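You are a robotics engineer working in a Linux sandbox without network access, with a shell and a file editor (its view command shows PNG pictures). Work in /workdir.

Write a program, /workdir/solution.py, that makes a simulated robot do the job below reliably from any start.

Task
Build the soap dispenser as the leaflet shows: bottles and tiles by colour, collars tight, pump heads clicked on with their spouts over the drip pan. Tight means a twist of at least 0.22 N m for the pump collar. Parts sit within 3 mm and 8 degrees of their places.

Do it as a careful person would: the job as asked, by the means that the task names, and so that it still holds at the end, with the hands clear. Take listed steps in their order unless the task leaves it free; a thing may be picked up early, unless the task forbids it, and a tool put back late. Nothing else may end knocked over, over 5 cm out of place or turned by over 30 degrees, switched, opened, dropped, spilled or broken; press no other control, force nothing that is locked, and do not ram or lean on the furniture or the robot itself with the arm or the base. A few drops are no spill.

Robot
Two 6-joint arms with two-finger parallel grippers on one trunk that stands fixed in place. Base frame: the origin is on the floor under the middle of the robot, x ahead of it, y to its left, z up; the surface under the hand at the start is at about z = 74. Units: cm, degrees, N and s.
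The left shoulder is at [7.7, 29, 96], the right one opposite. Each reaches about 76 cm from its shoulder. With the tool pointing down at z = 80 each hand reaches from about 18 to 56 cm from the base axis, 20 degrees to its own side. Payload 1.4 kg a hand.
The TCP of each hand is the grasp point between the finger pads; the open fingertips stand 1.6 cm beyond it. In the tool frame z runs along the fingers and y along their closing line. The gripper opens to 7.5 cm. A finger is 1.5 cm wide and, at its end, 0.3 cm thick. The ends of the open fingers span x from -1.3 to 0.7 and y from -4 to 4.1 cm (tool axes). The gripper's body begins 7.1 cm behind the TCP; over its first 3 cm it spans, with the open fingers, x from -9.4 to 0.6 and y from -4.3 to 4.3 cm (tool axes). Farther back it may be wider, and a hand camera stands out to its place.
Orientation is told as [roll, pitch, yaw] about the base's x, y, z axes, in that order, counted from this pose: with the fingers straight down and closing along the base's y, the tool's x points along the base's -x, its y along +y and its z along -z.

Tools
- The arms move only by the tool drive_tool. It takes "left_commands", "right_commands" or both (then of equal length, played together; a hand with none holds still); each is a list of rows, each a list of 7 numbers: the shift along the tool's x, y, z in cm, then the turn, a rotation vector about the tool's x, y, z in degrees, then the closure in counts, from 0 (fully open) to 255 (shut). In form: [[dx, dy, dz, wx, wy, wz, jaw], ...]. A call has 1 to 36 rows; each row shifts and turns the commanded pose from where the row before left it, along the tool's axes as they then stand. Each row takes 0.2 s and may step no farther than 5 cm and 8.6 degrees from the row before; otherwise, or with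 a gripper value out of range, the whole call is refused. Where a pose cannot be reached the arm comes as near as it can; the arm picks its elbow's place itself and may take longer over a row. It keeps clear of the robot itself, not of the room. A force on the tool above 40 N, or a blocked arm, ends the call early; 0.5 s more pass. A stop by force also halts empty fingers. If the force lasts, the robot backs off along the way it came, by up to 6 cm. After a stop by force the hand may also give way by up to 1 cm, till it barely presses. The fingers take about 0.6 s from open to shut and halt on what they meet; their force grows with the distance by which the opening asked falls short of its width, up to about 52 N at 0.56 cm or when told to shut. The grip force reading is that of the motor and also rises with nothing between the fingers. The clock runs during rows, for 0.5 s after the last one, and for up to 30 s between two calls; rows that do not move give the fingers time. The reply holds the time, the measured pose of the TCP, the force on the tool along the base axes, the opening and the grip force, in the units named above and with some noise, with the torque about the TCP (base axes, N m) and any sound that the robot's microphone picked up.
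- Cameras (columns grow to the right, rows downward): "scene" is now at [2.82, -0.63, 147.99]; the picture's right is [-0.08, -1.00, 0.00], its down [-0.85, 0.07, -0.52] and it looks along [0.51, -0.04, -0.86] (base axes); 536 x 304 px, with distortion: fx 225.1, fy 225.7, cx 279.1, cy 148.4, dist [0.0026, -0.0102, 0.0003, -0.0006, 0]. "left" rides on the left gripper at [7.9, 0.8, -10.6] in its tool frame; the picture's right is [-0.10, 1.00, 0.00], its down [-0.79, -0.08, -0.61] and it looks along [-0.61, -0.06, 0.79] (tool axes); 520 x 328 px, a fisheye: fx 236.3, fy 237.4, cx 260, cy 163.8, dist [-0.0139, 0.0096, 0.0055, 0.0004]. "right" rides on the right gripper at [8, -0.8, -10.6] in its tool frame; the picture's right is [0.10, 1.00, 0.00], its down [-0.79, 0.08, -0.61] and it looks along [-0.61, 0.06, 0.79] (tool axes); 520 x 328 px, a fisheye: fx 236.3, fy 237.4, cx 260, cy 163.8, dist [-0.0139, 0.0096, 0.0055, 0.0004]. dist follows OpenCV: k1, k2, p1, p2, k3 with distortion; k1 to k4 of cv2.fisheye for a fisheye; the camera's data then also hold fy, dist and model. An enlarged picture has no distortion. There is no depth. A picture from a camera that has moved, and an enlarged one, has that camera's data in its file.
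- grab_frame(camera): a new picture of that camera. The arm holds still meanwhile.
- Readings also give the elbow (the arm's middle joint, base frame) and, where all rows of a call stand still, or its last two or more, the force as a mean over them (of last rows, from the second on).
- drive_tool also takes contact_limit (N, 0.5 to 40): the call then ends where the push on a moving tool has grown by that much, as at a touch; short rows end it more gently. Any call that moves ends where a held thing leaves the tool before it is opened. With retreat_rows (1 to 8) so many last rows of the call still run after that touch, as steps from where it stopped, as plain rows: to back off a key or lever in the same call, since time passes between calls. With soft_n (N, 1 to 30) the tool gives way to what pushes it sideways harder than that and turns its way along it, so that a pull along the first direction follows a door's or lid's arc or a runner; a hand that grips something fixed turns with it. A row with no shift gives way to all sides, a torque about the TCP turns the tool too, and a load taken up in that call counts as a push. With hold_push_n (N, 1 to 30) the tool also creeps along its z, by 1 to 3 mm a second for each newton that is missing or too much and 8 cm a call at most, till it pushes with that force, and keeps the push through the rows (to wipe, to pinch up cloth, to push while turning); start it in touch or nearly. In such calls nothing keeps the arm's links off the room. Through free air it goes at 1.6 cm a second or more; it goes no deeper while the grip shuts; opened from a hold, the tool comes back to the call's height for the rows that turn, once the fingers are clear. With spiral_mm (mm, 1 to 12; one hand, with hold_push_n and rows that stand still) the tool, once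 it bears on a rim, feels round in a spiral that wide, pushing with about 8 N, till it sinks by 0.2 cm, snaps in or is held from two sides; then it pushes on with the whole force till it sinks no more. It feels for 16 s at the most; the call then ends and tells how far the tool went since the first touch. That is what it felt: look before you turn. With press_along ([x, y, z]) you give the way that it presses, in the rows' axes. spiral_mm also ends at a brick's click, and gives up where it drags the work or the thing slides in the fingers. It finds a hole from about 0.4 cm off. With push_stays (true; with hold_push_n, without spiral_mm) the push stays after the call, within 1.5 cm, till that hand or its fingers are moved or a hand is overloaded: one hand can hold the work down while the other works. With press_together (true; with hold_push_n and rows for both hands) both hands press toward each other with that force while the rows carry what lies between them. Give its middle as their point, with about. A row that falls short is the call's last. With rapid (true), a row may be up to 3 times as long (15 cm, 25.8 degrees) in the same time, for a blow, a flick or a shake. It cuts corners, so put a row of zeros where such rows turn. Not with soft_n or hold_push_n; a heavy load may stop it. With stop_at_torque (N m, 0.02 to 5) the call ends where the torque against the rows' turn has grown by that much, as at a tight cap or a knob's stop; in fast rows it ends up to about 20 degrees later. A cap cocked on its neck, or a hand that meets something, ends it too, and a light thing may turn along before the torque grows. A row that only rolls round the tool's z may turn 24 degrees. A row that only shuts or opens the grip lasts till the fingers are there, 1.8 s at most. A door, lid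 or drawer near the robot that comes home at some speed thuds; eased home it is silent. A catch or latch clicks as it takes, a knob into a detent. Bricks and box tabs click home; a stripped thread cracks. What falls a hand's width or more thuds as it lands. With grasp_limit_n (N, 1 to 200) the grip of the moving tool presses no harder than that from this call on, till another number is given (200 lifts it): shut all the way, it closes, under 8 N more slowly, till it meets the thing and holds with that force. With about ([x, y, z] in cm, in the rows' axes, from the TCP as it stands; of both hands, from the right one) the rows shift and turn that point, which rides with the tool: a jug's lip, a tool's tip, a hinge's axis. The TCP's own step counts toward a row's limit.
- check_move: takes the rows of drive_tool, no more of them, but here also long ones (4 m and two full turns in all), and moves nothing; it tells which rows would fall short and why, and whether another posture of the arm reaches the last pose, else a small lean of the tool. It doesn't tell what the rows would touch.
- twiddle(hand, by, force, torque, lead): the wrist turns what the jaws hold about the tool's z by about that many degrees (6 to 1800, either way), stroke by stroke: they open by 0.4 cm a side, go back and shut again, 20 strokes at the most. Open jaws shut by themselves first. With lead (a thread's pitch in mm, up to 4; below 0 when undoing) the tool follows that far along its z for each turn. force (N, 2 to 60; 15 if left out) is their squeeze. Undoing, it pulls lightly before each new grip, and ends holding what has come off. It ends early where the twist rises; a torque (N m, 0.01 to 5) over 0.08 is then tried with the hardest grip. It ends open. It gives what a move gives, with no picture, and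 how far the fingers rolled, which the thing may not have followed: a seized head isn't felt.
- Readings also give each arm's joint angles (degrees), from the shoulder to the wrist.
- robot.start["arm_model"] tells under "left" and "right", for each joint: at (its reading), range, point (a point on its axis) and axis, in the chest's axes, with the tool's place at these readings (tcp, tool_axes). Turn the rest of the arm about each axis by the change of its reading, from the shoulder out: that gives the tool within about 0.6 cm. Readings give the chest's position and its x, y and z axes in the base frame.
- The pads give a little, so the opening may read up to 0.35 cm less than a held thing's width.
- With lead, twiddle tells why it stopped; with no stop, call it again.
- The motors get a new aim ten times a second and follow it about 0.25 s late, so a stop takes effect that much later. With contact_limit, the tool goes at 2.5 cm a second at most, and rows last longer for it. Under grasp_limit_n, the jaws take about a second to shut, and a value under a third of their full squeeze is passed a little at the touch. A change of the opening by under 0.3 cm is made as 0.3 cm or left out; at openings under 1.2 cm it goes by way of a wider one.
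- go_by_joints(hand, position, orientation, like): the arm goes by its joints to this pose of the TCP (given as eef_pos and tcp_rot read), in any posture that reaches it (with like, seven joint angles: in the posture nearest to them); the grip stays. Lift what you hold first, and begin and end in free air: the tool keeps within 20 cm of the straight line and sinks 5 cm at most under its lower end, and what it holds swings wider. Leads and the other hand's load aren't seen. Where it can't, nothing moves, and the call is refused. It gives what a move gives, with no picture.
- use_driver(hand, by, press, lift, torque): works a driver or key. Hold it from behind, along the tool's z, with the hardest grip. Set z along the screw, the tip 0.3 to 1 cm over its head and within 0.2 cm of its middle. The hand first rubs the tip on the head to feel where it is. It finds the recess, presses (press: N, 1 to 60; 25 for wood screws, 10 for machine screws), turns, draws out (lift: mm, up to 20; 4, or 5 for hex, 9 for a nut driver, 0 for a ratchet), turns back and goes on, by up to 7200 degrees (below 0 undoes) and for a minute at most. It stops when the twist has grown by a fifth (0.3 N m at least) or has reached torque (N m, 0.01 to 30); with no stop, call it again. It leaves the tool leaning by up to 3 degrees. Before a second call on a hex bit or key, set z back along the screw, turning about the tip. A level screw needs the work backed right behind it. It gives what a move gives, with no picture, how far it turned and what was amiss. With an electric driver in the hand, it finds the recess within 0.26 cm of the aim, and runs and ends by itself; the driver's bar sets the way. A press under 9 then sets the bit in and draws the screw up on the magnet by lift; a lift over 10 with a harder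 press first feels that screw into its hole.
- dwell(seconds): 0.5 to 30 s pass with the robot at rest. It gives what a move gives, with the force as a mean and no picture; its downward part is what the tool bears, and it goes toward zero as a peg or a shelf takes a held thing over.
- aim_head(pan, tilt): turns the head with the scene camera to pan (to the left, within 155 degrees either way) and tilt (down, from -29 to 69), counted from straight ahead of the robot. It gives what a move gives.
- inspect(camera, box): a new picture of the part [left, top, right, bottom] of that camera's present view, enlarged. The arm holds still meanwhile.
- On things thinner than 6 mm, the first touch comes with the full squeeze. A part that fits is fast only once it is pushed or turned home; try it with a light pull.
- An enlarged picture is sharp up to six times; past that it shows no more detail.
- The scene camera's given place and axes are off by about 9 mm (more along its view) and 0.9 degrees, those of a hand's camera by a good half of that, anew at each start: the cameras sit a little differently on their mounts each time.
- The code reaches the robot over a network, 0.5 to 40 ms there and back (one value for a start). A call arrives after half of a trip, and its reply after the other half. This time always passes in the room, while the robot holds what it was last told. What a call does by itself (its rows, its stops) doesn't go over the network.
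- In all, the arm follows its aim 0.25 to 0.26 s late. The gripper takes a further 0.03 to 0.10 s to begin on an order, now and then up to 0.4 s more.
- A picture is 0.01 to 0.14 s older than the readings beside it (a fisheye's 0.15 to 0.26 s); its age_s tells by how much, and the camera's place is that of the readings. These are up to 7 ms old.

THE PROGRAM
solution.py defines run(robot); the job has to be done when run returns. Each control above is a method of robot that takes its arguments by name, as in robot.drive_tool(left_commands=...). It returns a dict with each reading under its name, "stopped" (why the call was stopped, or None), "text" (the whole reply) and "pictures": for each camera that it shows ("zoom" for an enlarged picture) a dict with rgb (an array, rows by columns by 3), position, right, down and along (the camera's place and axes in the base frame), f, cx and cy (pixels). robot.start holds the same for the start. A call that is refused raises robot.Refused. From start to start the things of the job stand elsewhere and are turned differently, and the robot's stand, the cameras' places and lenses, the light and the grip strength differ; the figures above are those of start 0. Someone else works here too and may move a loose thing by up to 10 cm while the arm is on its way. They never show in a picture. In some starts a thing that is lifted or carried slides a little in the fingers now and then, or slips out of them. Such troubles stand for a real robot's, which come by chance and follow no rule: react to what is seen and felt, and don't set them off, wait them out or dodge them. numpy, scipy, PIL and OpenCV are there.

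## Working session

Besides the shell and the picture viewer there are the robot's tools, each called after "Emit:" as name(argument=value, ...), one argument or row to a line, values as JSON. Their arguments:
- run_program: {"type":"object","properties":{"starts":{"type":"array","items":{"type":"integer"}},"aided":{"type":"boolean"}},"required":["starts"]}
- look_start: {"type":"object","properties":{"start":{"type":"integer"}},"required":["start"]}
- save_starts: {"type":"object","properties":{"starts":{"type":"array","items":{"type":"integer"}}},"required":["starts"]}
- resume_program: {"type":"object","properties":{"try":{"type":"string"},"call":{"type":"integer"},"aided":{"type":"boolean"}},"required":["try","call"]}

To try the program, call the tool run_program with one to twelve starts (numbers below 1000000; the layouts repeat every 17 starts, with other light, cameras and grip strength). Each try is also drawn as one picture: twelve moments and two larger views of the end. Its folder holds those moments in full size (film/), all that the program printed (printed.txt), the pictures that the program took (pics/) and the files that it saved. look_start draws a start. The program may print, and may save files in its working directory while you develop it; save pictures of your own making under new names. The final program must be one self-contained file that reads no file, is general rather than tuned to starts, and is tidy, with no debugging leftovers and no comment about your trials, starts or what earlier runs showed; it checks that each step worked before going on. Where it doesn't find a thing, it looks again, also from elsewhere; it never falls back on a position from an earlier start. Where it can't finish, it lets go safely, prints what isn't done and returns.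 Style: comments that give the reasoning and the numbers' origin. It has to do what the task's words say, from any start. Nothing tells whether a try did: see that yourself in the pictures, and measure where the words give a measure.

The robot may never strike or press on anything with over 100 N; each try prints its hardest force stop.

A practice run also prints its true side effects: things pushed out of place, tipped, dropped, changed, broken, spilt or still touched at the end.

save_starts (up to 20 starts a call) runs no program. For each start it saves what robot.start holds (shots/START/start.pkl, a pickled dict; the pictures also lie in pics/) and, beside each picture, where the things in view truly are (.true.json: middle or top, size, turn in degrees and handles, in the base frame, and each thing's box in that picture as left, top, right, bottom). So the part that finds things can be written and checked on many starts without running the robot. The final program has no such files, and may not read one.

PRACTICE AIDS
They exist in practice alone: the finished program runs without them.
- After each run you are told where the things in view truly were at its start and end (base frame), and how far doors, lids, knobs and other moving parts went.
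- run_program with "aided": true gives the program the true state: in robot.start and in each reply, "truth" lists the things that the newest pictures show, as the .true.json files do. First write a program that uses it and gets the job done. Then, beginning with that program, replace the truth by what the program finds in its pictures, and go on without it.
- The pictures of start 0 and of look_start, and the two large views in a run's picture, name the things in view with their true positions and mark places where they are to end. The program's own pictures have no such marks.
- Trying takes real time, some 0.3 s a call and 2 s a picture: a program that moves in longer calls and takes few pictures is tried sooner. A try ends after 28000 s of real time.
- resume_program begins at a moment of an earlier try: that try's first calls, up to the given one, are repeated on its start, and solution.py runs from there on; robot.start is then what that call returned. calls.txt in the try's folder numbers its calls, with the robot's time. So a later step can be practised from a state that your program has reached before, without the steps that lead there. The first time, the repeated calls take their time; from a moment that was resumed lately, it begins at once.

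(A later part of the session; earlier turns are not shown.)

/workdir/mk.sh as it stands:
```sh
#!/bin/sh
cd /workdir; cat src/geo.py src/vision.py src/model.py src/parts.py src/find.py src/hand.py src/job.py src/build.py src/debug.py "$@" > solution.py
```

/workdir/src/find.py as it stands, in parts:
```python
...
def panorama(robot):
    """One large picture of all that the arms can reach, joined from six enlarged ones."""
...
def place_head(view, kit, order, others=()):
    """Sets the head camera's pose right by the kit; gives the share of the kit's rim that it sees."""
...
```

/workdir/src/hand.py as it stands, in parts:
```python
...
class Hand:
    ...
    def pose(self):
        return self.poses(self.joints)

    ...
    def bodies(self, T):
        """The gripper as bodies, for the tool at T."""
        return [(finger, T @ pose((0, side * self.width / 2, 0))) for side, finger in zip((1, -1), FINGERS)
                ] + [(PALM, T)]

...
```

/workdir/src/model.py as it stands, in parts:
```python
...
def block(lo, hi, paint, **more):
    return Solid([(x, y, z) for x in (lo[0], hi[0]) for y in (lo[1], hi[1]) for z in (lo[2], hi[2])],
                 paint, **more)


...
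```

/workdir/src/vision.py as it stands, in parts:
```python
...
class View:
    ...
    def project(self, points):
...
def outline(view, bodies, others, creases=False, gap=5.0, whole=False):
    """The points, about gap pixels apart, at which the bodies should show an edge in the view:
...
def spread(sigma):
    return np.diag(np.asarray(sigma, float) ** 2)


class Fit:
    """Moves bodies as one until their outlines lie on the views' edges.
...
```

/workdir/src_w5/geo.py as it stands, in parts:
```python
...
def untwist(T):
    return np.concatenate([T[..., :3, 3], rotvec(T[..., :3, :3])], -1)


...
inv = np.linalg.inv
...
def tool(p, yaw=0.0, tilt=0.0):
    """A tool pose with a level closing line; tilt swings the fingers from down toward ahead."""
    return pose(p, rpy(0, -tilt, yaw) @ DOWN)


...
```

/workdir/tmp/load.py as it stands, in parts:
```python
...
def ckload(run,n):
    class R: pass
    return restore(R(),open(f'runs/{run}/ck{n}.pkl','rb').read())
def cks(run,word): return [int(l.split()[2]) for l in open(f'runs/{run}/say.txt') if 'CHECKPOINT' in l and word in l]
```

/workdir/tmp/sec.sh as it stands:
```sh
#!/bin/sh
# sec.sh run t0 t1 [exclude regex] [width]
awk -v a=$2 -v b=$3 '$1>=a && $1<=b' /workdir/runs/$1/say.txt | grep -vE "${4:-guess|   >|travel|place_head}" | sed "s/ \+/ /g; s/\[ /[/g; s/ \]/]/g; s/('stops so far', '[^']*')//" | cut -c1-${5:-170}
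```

```bash
cd /workdir && grep -m1 -A0 "^85 " runs/022_start11/say.txt | cut -c100-700; grep -h "as far as" runs/02[12]_*/say.txt | sed 's/  */ /g' | sed "s/F \[.*w [0-9.]* //" | cut -c1-330 | head -12; tmp/sec.sh 022_start16 114 142 'guess|place_head|locate|fit ' 130; tmp/sec.sh 022_start16 302 326 'guess|place_head|locate|fit ' 130
```

```text
 0.04 0.08] w 5.97 0.1   
114 > l 20 [53.12 5.9 82.6] lag [0.01 0.01 0.2] [-0.25 0.11 -0.35] F [2.18 -1.75 0.88] M [-0.01 0.01 -0.02] w 4.32 27.7 
114 SHOVE own 0.22 
116 > l 6 [52.94 5.92 80.45] lag [-0.1 0.14 -0.07] [-0. -0.1 0.06] F [-0.8 -0.16 -0.72] M [0.03 0.01 0.02] w 4.32 27.9 
116 align [-0.1 0.42 -0.19 0.26 -0.06 0.45] 
118 > l 6 [52.88 5.83 80.34] lag [-0.15 0.07 -0.19] [-0.03 0.04 -0.13] F [4.03 -2.71 0.25] M [0.05 0.04 0.04] w 4.32 27.7 
118 align [-0.2 0.05 -0.36 0.09 0.66 -0.12] 
120 > l 6 [53.01 5.74 80.64] lag [-0.13 -0.06 -0.03] [0.3 0. 0.28] F [-6.23 2.62 0.37] M [0.01 -0.05 0.04] w 4.32 28.3 
120 align [-0.17 -0.03 -0.19 0.34 -0.12 0.2] 
122 > l 6 [53.06 5.63 80.63] lag [-0.03 -0.18 -0.08] [0.13 -0.14 -0.2] F [-0.62 0.19 0.4] M [-0.01 -0.05 0.04] w 4.32 27.9 
122 align [-0.12 -0.14 -0.13 0.15 0.07 -0.23] 
122 TRUTH [('pink name tile', [53.6, 4.6, 79.2], -90.0, 0), ('green name tile', [53.7, 11.7, 78.0], -89.0, 0)] 
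124 > l 2 [52.89 5.64 80.11] lag [-0.03 -0.14 0.01] [0.02 -0.27 -0.13] F [4.8 -3.7 3.1] M [-0.02 -0.03 0.02] w 4.32 28.2 
125 > l 2 [52.89 5.7 80.02] lag [-0.02 -0.08 0.36] [-0.09 -0.3 -0.26] F [2.3 -1.3 6.3] M [-0.09 -0.03 -0.01] w 4.32 27.7 
126 > l 2 [52.9 5.68 79.95] lag [-0.02 -0.12 0.73] [-0.28 -0.53 -0.42] F [2.6 -2.3 11.3] M [-0.18 -0.01 0.03] w 4.32 28.0 
127 > l 5 [52.9 5.66 80.02] lag [0.11 -0.23 0.34] [-0.45 -0.49 -0.31] F [2.1 -1.3 6.5] M [-0.14 0. -0.04] w 4.32 28.1 
129 > l 5 [52.97 5.62 80.03] lag [-0.16 -0.03 0.45] [-0.27 -0.01 0.01] F [-6.7 4. 4.4] M [-0.02 0. -0.02] w 4.32 28.3 
130 > l 5 [52.92 5.69 80.01] lag [0.21 -0.28 0.36] [-1.07 -0.38 -0.16] F [2.4 -2.3 6.7] M [-0.17 0.04 -0.04] w 4.32 27.9 
132 > l 5 [52.99 5.6 80.1] lag [-0.24 -0.03 0.59] [-0.06 0.27 -0.06] F [-6.8 3. 5.7] M [-0.06 0.01 0.01] w 4.32 28.1 
133 > l 5 [52.89 5.63 80.06] lag [0.3 -0.34 0.45] [-1.03 -0.71 -0.2] F [3.7 -2.1 6.2] M [-0.16 0.06 -0.04] w 4.32 27.8 
135 > l 5 [53.11 5.67 80.14] lag [-0.27 0.05 0.62] [-0.01 0.14 -0.19] F [-8. 3.7 8.3] M [-0.12 -0.03 -0.01] w 4.32 27.7 
136 > l 5 [52.87 5.61 80.03] lag [0.4 -0.33 0.46] [-1.25 -0.94 -0.23] F [4.1 -0.3 7.4] M [-0.2 0.02 -0.06] w 4.32 27.3 
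138 > l 5 [53.17 5.75 80.16] lag [-0.33 0.07 0.68] [-0.14 0.22 -0.2] F [-5.9 2.1 8.8] M [-0.11 -0.01 0.] w 4.32 28.4 
139 > l 5 [52.86 5.55 80.07] lag [0.59 -0.36 0.54] [-1.15 -1.61 -0.15] F [4.5 -0.9 6.9] M [-0.2 0. -0.02] w 4.32 27.9 
141 > l 5 [53.23 5.83 80.2] lag [-0.44 0.09 0.72] [-0.1 0.87 -0.39] F [-6.8 3.4 9.6] M [-0.12 0.01 0.] w 4.32 28.1 
141 felt [0.14 -0.15 0.69 -0.13 0.93 -0.46] searches 1 
141 BLOCKED 0 
141 TRUTH [('pink name tile', [53.8, 4.7, 78.8], -91.0, 2), ('green name tile', [53.7, 11.6, 78.0], -89.0, 0)] 
142 > l 4 [53.47 5.74 80.59] lag [-0.15 -0.02 -0.06] [-0.4 0.27 -0.37] F [-1.91 0.94 -0.32] M [-0.1 0.01 -0.01] w 4.32 28.6 
142 SHOVE builtin 0.0 
302 > l 28 [56.64 -0.63 89.66] lag [-0.24 -0.1 -0.26] [-0.07 0.4 -0.56] F [7.92 -6.1 -0.02] M [0. 0.04 -0.04] w 2.4 27.6 
302 SHOVE own 0.22 
304 > l 6 [57.18 -0.66 88.27] lag [0.08 -0.07 0.09] [0.16 0.14 0.29] F [-2.04 0.69 1.07] M [-0.02 0.02 0.] w 2.4 26.9 
304 align [0.09 -0.04 0.18 0.07 0.13 0.2] 
306 > l 6 [57.2 -0.51 88.19] lag [0.11 0.05 -0.] [-0.04 0.25 0.33] F [4.03 -3.65 1.] M [0.03 0.05 0.04] w 2.4 27.4 
306 align [0.06 0.01 -0.02 -0.08 0.25 0.28] 
306 TRUTH [('orange refill bottle', [57.8, -1.5, 83.5], -90.0, 0), ('pink refill bottle', [57.6, 5.0, 81.8], 180.0, 0)] 
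308 > l 2 [57.1 -0.48 87.76] lag [0.06 0.09 0.11] [-0.06 0.23 0.33] F [-2.7 1.7 -1.3] M [0.04 0.01 0.01] w 2.4 27.7 
309 > l 2 [57.23 -0.55 87.68] lag [0.19 0.02 0.45] [-0.25 -0.27 0.23] F [1.9 -1.8 3.1] M [0.08 0.08 0.] w 2.4 27.4 
310 > l 2 [57.44 -0.54 87.54] lag [0.41 -0.02 0.81] [-0.4 -1.15 0.4] F [4.2 -5. 7.9] M [0.13 0.13 0.07] w 2.4 28.0 
311 > l 5 [57.31 -0.47 87.63] lag [0.43 -0.06 0.49] [-0.32 -0.8 0.24] F [3.8 -2.5 3.9] M [0.07 0.05 -0.02] w 2.4 27.9 
313 > l 5 [57.36 -0.55 87.59] lag [0.16 0.15 0.51] [-0.17 -0.78 0.36] F [-2.7 1.5 1.8] M [0.11 0.03 0.04] w 2.4 27.3 
314 > l 5 [57.27 -0.57 87.65] lag [0.49 -0.18 0.52] [-0.4 -1.01 0.19] F [-4. 2.9 1.8] M [0.02 -0.04 -0.03] w 2.4 27.5 
316 > l 5 [57.7 -0.78 87.63] lag [0.36 -0.05 0.56] [-0.02 -0.98 0.41] F [1.5 -2.7 5.5] M [0. 0.06 0.03] w 2.4 28.1 
317 > l 5 [57.39 -0.72 87.63] lag [0.73 -0.34 0.54] [-0.85 -1.66 0.22] F [0.2 -0.5 2.3] M [-0.05 -0.1 -0.04] w 2.4 27.5 
319 > l 5 [57.78 -0.79 87.62] lag [0.33 -0.08 0.59] [-0.07 -0.91 0.44] F [-11.4 7.5 2.1] M [-0.04 0. 0.] w 2.4 28.2 
320 > l 5 [57.35 -0.76 87.66] lag [0.86 -0.38 0.62] [-1.23 -1.98 0.28] F [4.5 -3.4 1.7] M [-0.06 -0.13 0.] w 2.4 27.4 
322 > l 5 [57.76 -0.73 87.56] lag [0.21 -0.09 0.6] [-0.28 -0.77 0.27] F [-2.4 -1.1 3.6] M [0.1 0.11 0.04] w 2.4 27.4 
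323 > l 5 [57.09 -0.58 87.64] lag [0.68 -0.09 0.66] [-0.64 -1.34 0.29] F [-2.2 2.9 0.8] M [-0.06 -0.1 0.] w 2.4 27.4 
325 > l 5 [58.09 -0.68 87.67] lag [0.4 -0.11 0.73] [-0.36 -0.88 0.31] F [3.5 -3.8 5.4] M [0.11 0.12 0.03] w 2.4 27.5 
325 felt [1.37 -0.11 1.31 -0.4 -0.8 0.34] searches 1 
325 BLOCKED 0 
325 TRUTH [('orange refill bottle', [58.8, -1.8, 83.2], -90.0, 1), ('pink refill bottle', [57.6, 5.0, 81.8], 180.0, 0)] 
326 > l 4 [57.88 -0.52 87.96] lag [0.21 0.04 -0.07] [0.05 -0.15 0.37] F [4.8 -3.91 -0.32] M [0.01 -0.02 0.02] w 2.4 27.5 
326 SHOVE builtin 0.0 
```

```bash
cd /workdir && sed -n 42,48p runs/022_start11/calls.txt | cut -c1-300; grep -rh "as far as the arm can" --include=*.txt runs | cut -c1-400 | sort | uniq -c | sort -rn | head -5; tmp/sec.sh 022_start16 440 462 'guess|place_head|locate|fit ' 130 | tail -16; tmp/sec.sh 022_start16 1217 1233 'guess|place_head|locate' 150 | head -30
```

```text
42 83.8 s grab_frame
43 83.8 s inspect
44 84.9 s drive_tool
45 86.1 s drive_tool
46 87.2 s drive_tool
47 88.9 s drive_tool
48 90.9 s drive_tool
448 > r 3 [56.47 5.53 96.6] lag [-0.07 -0.15 -0.08] [-0.08 0.29 -0.06] F [-0.8 -0.5 -1.1] M [-0.05 0.06 -0.02] w 1.08 26.8 
449 > r 3 [56.47 5.53 95.68] lag [-0.1 -0.09 0.05] [0.04 0.16 0.03] F [1.3 1.6 2.1] M [0.01 0. -0.03] w 1.08 26.8 
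450 > r 3 [56.53 5.56 94.66] lag [-0.11 0.05 0.03] [0.08 0.06 0.13] F [0.2 0. 1.3] M [0.01 0.04 0.02] w 1.08 26.2 
451 > r 3 [56.52 5.55 93.8] lag [-0.05 -0.05 0.11] [0.06 0.15 0.03] F [-2.7 -1.3 0.2] M [-0.01 0.03 -0.07] w 1.08 26.2 
452 > r 3 [56.53 5.56 92.83] lag [-0.02 -0.06 0.14] [0.1 0.05 0.04] F [-0.8 0.5 2.3] M [0. 0.01 -0.05] w 1.08 26.6 
453 > r 3 [56.55 5.57 91.88] lag [-0.06 0.05 0.18] [0.19 -0.03 0.12] F [1.2 1.9 1.7] M [-0.04 0.06 0.01] w 1.08 26.8 
454 > r 3 [56.57 5.6 90.92] lag [-0.04 0.1 0.27] [0.37 -0.19 0.19] F [1.3 1.4 1.8] M [0.01 -0.01 -0.04] w 1.08 26.9 
455 > r 2 [56.58 5.6 90.59] lag [-0.01 0.06 0.33] [0.38 -0.2 0.09] F [0. -0.3 1.1] M [0. -0.01 -0.02] w 1.08 26.8 
457 > r 5 [56.46 5.82 90.48] lag [0.08 0.09 0.12] [0.16 0.04 0.37] F [1.3 0.3 1.] M [0.01 0. 0.03] w 1.08 26.5 
458 > r 5 [56.65 5.51 90.3] lag [-0.01 0.08 0.02] [0.49 -0.16 0.16] F [-4.1 -3. -0.4] M [0.06 -0.02 -0.02] w 1.08 26.9 
459 > r 2 [56.64 5.5 90.31] lag [0.02 0.06 -0.03] [0.45 -0.07 0.31] F [1.7 2.4 0.4] M [-0.02 0.05 -0.01] w 1.08 27.0 
459 SANK 0.18 
460 > r 2 [56.59 5.6 90.11] lag [-0.06 0.11 0.18] [0.4 -0.06 0.31] F [0.8 -0.4 1.1] M [-0.04 0.01 -0.02] w 1.08 26.7 
461 > r 2 [56.6 5.6 89.63] lag [0. 0.05 0.16] [0.37 0.03 0.31] F [1.2 1. 0.4] M [0. 0.07 -0.03] w 1.08 27.1 
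462 > r 2 [56.62 5.61 89.36] lag [-0.02 0.11 0.31] [0.29 0.1 0.33] F [0.8 -0.6 0.7] M [-0.01 0.01 -0.01] w 1.08 26.6 
462 felt [-0.09 -0.2 0.14 0.12 0.02 0.17] searches 1 
1217 > l 6 [41.95 0.47 80.61] lag [0. 0.09 0.01] [-0.01 -0.1 0.25] F [1.12 -1.21 -2.28] M [-0.01 -0.04 -0.02] w 3.07 0.0 
1217 fit pump head [0.15 -0.02 -0.03 -0.06 0.26 0.29] [0.02 0.02 0.05 0.92 0.88 0.23] sup 0.78 score 0.47 108 [f382]
1217 fit pump head [0.14 -0.03 -0.02 -0.56 1.05 0.41] [0.04 0.04 0.07 2.42 1.97 0.36] sup 0.73 score 0.46 107 [f383]
1217 RESULT pump head True [0.15 -0.02 -0.03 -0.06 0.26 0.29] 
1217 TRUTH [('pump head', [40.5, -1.4, 75.8], -57.0, 0), ('steel drip pan', [50.5, 5.0, 77.2], 90.0, 0)] 
1217 ===== pink pump head left final True tilts 34.74 35.0 cost 7.12 [57.24 5.96 89.1] 
1217 travel left [41.58 0.42 80.79] rise 2 lack 0.1 
1222 > l 12 [41.64 0.34 81.14] lag [-0. 0.1 0.11] [-0.3 0.22 0.22] F [-1.48 1.52 1.13] M [-0.02 0.03 -0.01] w 3.86 0.0 
1222 fit pump head [-0.1 0.07 0.03 0.02 -0.04 -0.12] [0.04 0.02 0.03 0.29 0.3 0.22] sup 0.88 score 0.51 123 [f385]
1222 fit pump head [-0.1 0.07 0.03 0.02 -0.04 -0.12] [0.04 0.02 0.03 0.29 0.31 0.22] sup 0.88 score 0.52 123 [f386]
1222 pick miss [0.14 -0.05 4.28] 0.35 
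1224 > l 7 [41.54 0.47 77.29] lag [0.05 -0.02 0.52] [0.3 -0.34 0.13] F [-1.74 -0.88 6.78] M [-0.15 -0.13 -0.01] w 3.84 0.1 
1224 fit pump head [0.02 -0.02 -0.01 -0. -0.01 -0.02] [0.05 0.03 0.03 0.12 0.14 0.29] sup 0.78 score 0.35 107 [f388]
1224 fit pump head [0.03 -0.02 -0.01 0. -0.05 -0.05] [0.07 0.03 0.03 0.3 0.29 0.33] sup 0.76 score 0.34 96 [f389]
1224 pick miss [0.06 -0.12 0.55] 0.54 
1226 > l 6 [41.51 0.46 77.32] lag [-0. -0.03 0.55] [0.3 -0.41 -0.1] F [-6.67 4.07 10.59] M [-0.28 -0.1 0.02] w 3.84 0.1 
1226 fit pump head [0.03 -0.02 -0.01 0. -0.01 -0.18] [0.05 0.03 0.03 0.12 0.13 0.3] sup 0.76 score 0.37 99 [f391]
1226 fit pump head [0.04 -0.01 -0.01 0.02 -0.08 -0.16] [0.07 0.03 0.03 0.29 0.29 0.33] sup 0.75 score 0.36 94 [f392]
1226 pick miss [-0.01 0. 0.54] 0.5 
1228 > l 6 [41.48 0.53 77.31] lag [-0.04 0.04 0.56] [0.45 -0.69 -0.01] F [-2.32 -2.38 12.16] M [-0.21 -0.13 -0.05] w 3.84 0.2 
1228 fit pump head [0.03 0.01 -0. 0. -0.01 0.14] [0.05 0.03 0.03 0.12 0.13 0.3] sup 0.76 score 0.33 91 [f394]
1228 fit pump head [0.04 0.02 -0.01 0.02 -0.08 0.06] [0.07 0.03 0.03 0.29 0.28 0.34] sup 0.73 score 0.35 87 [f395]
1228 pick miss [-0.04 0.01 0.55] 0.78 
1230 > l 6 [41.57 0.41 77.34] lag [0.01 -0.09 0.59] [0.13 -0.43 -0.24] F [-5.11 0.05 11.71] M [-0.28 -0.14 -0.04] w 3.84 0.1 
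1230 fit pump head [0.01 0. 0. 0. -0.02 -0.06] [0.05 0.03 0.03 0.12 0.13 0.29] sup 0.76 score 0.35 93 [f397]
1230 fit pump head [0.03 0.01 -0.01 0.02 -0.1 -0.07] [0.07 0.03 0.03 0.3 0.28 0.33] sup 0.79 score 0.36 94 [f398]
1230 pick miss [-0. -0.06 0.54] 0.41 
1233 > l 6 [41.48 0.51 77.3] lag [-0.07 0. 0.57] [0.52 -0.02 -0.03] F [-6.41 0.95 14.06] M [-0.33 -0.22 -0.03] w 3.84 0.0 
1233 TROUBLE pink pump head the hand does not settle at the pump head 
```

```bash
cd /workdir && cat > tmp/x.py <<'E'
def run(robot):
    hand = Hand(robot, 'right'); first = True
    def rows(poses):
        S = np.array([hand.reading, *poses]); return [[*map(float, s), 0] for s in untwist(inv(S[:-1]) @ S[1:])]
    for y, yaw, tilt, z in ((6, 0, 28, 77.5), (-10, 0, 28, 77.5), (6, 0, 0, 77.5), (-15, 0, 0, 77), (-15, 0, 15, 77), (-15, 0, 42, 77.5), (-15, 0, 54, 77.5), (-42, 0, 0, 77), (-42, 0, 15, 77),(-42, -40, 0, 77), (-48, 0, 0, 77), (-48, 0, -15, 77),(-42, 0, -15, 77), (15, 90, 0, 77), (-15, -90, 0, 77), (-40, -90, 0, 77), (-45, -140, 0, 77)):
        xs = np.arange(44, 11, -1.0)
        r = robot.check_move(right_commands=rows([tool((44, y, 95), yaw, tilt)] + [tool((x, y, z), yaw, tilt) for x in xs]))
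        t = r['text'].replace('\n', ' ')
        print((y, yaw, tilt, z), t[:420 if first else 200]); first = False
E
./mk.sh tmp/x.py
cat > tmp/t26.py <<'E'
exec(open('tmp/load.py').read())
n=cks('021_start12','pink pump head')[0]; job=ckload('021_start12',n)
fs=sorted(glob.glob('runs/021_start12/pics/*_zoom.png'),key=lambda x:int(os.path.basename(x).split('_')[0]))[-6:]
f=sorted(glob.glob('runs/021_start12/pics/*_scene.png'),key=lambda x:int(os.path.basename(x).split('_')[0]))[-1]
class R:
    L=list(fs)
    def pic(s,f): return dict(json.load(open(f[:-3]+'json')),rgb=cv2.imread(f)[...,::-1])
    def grab_frame(s,**k): return dict(pictures=dict(scene=s.pic(f)))
    def inspect(s,**k): return dict(pictures=dict(zoom=s.pic(s.L.pop(0))))
v=panorama(R()); print(place_head(v,job.kit,job.order,job.bodies()[5:]))
T=job.kit@pose((-14.5,0,0.9))
S=[block((-2.6,y-0.5,-0.9),(2.6,y+0.5,0),'wood') for y in (7.3,-7.3)]
fit=Fit([v],[(S,T)],[],pose(T[:3,3]),spread([.3,.3,.01,.1,.1,1]),small=True); print(fit.delta,fit.support)
K=6; im=cv2.resize(v.rgb,None,fx=K,fy=K,interpolation=cv2.INTER_CUBIC)
for u in outline(v,[(S,T)],[],True,gap=2)['uv']: cv2.circle(im,tuple(np.rint((u+.5)*K).astype(int)),2,(0,255,255),-1)
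c=(v.project(T[:3,3])*K).astype(int); cv2.imwrite('tmp/m.png',im[c[1]-250:c[1]+250,c[0]-650:c[0]+650,::-1])
E
python3 tmp/t26.py
```

```text
0.8051470588235294
[-0.    0.01 -0.    0.   -0.   -0.  ] 0.7857142857142857
```

Emit:
run_program(
  starts=[11],
  aided=true,
)

```text
start 11: the program ran to its end; ended at 0 s after 17 calls; force stops 0; side effects: none; picture: runs/023_start11/film.png
truly, at the start (base frame, cm): green refill bottle middle [43.3, 18.1, 80.2], turned 11.0 degrees; green name tile middle [32.5, 7.4, 76.4], turned -90.0 degrees; pump insert middle [45.5, -30.5, 82.1], turned -90.0 degrees; pink refill bottle middle [44.0, 7.4, 80.2], turned -90.0 degrees; pink name tile middle [32.5, 23.0, 76.4], turned -90.0 degrees; pump insert middle [45.5, -36.0, 82.1], turned -90.0 degrees; orange refill bottle middle [39.4, 28.8, 80.2], turned 155.0 degrees; orange name tile middle [32.5, 15.2, 76.4], turned -90.0 degrees; pump insert middle [45.5, -41.5, 82.1], turned -90.0 degrees; black yoke middle [28.0, -10.0, 76.2], turned -90.0 degrees; steel drip pan middle [22.6, 16.5, 75.6], turned -134.0 degrees; pump collar middle [36.0, -29.0, 75.9], turned -90.0 degrees; pump head middle [23.4, -30.5, 75.8], turned 76.0 degrees; pump collar middle [37.5, -34.7, 75.9], turned -2.0 degrees; pump head middle [18.6, -40.8, 75.8], turned -92.0 degrees; pump collar middle [36.3, -47.2, 75.9], turned -27.0 degrees
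truly, at the end (base frame, cm): green refill bottle middle [43.3, 18.1, 80.2], turned 11.0 degrees; green name tile middle [32.5, 7.4, 76.4], turned -90.0 degrees; pump insert middle [45.5, -30.5, 82.1], turned -90.0 degrees; pink refill bottle middle [44.0, 7.4, 80.2], turned -90.0 degrees; pink name tile middle [32.5, 23.0, 76.4], turned -90.0 degrees; pump insert middle [45.5, -36.0, 82.1], turned -90.0 degrees; orange refill bottle middle [39.4, 28.8, 80.2], turned 155.0 degrees; orange name tile middle [32.5, 15.2, 76.4], turned -90.0 degrees; pump insert middle [45.5, -41.5, 82.1], turned -90.0 degrees; black yoke middle [28.0, -10.0, 76.2], turned -90.0 degrees; steel drip pan middle [22.6, 16.5, 75.6], turned -134.0 degrees; pump collar middle [36.0, -29.0, 75.9], turned -90.0 degrees; pump head middle [23.4, -30.5, 75.8], turned 76.0 degrees; pump collar middle [37.5, -34.7, 75.9], turned -2.0 degrees; pump head middle [18.6, -40.8, 75.8], turned -92.0 degrees; pump collar middle [36.3, -47.2, 75.9], turned -27.0 degrees
 23, 24, 25, 26, 27, 28, 29, 30, 31, 32, 33, 34 (row 15: the arm would meet the robot's body; short by 1.2 cm and 0.0 degrees; no clear 
(-15, 0, 54, 77.5) right hand would fall short: row 16, 17, 18, 19, 20, 21, 22, 23, 24, 25, 26, 27, 28, 29, 30, 31, 32, 33, 34 (row 16: the arm would meet the robot's body; short by 0.9 cm and 0.0 degrees; no clear post
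(-42, 0, 0, 77) right hand would fall short: row 30, 31, 32, 33, 34 (row 30: the arm would meet the robot's body; short by 1.1 cm and 0.0 degrees; no clear posture reaches the last pose from here)
(-42, 0, 15, 77) right hand would fall short: row 18, 19, 20, 21, 22, 23, 24, 25, 26, 27, 28, 29, 30, 31, 32, 33, 34 (row 18: the arm would meet the robot's body; short by 0.9 cm and 0.0 degrees; no clear posture reac
(-42, -40, 0, 77) right hand would fall short: row 28, 29, 30, 31, 32, 33, 34 (row 28: the arm would meet the robot's body; short by 0.5 cm and 0.0 degrees; no clear posture reaches the last pose from here)
(-48, 0, 0, 77) right hand would fall short: row 30, 31, 32, 33, 34 (row 30: the arm would meet the robot's body; short by 1.1 cm and 0.0 degrees; no clear posture reaches the last pose from here; it does with the to
(-48, 0, -15, 77) right hand would fall short: row 1, 2, 30, 31, 32, 33, 34 (row 1: joint 4 at its end (1 is at the shoulder); short by 11.4 cm and 7.0 degrees; no clear posture reaches the last pose from here; it does
(-42, 0, -15, 77) right hand would fall short: row 1, 2, 30, 31, 32, 33, 34 (row 1: joint 4 at its end (1 is at the shoulder); short by 8.8 cm and 6.0 degrees; no clear posture reaches the last pose from here)
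(15, 90, 0, 77) right hand would fall short: row 1, 2, 3, 4, 5, 6, 7, 8, 9, 10, 11, 12, 13, 14, 15, 16, 17, 18, 19, 20, 21, 22, 23, 24, 25, 26, 27, 28, 29, 30, 31, 32, 33, 34 (row 1: joint 4 at its end (1 is at the s
(-15, -90, 0, 77) right hand would fall short: row 21, 22, 23, 24, 25, 26, 27, 28, 29, 30, 31, 32, 33, 34 (row 21: joint 6 at its end (1 is at the shoulder); short by 0.8 cm and 0.0 degrees; no clear posture reaches th
(-40, -90, 0, 77) right hand would fall short: row 24, 25, 26, 27, 28, 29, 30, 31, 32, 33, 34 (row 24: the arm would meet the robot's body; short by 0.8 cm and 0.0 degrees; no clear posture reaches the last pose from h
(-45, -140, 0, 77) right hand would fall short: row 23, 24, 25, 26, 27, 28, 29, 30, 31, 32, 33, 34 (row 23: the arm would meet the robot's body; short by 1.0 cm and 0.0 degrees; no clear posture reaches the last pose fr
```

View /workdir/tmp/m.png

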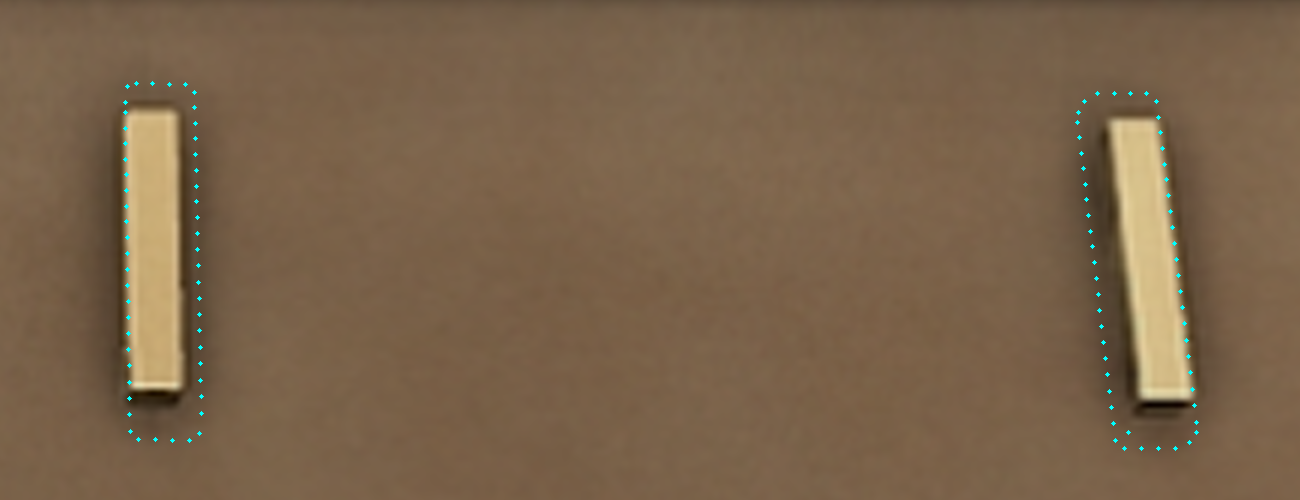

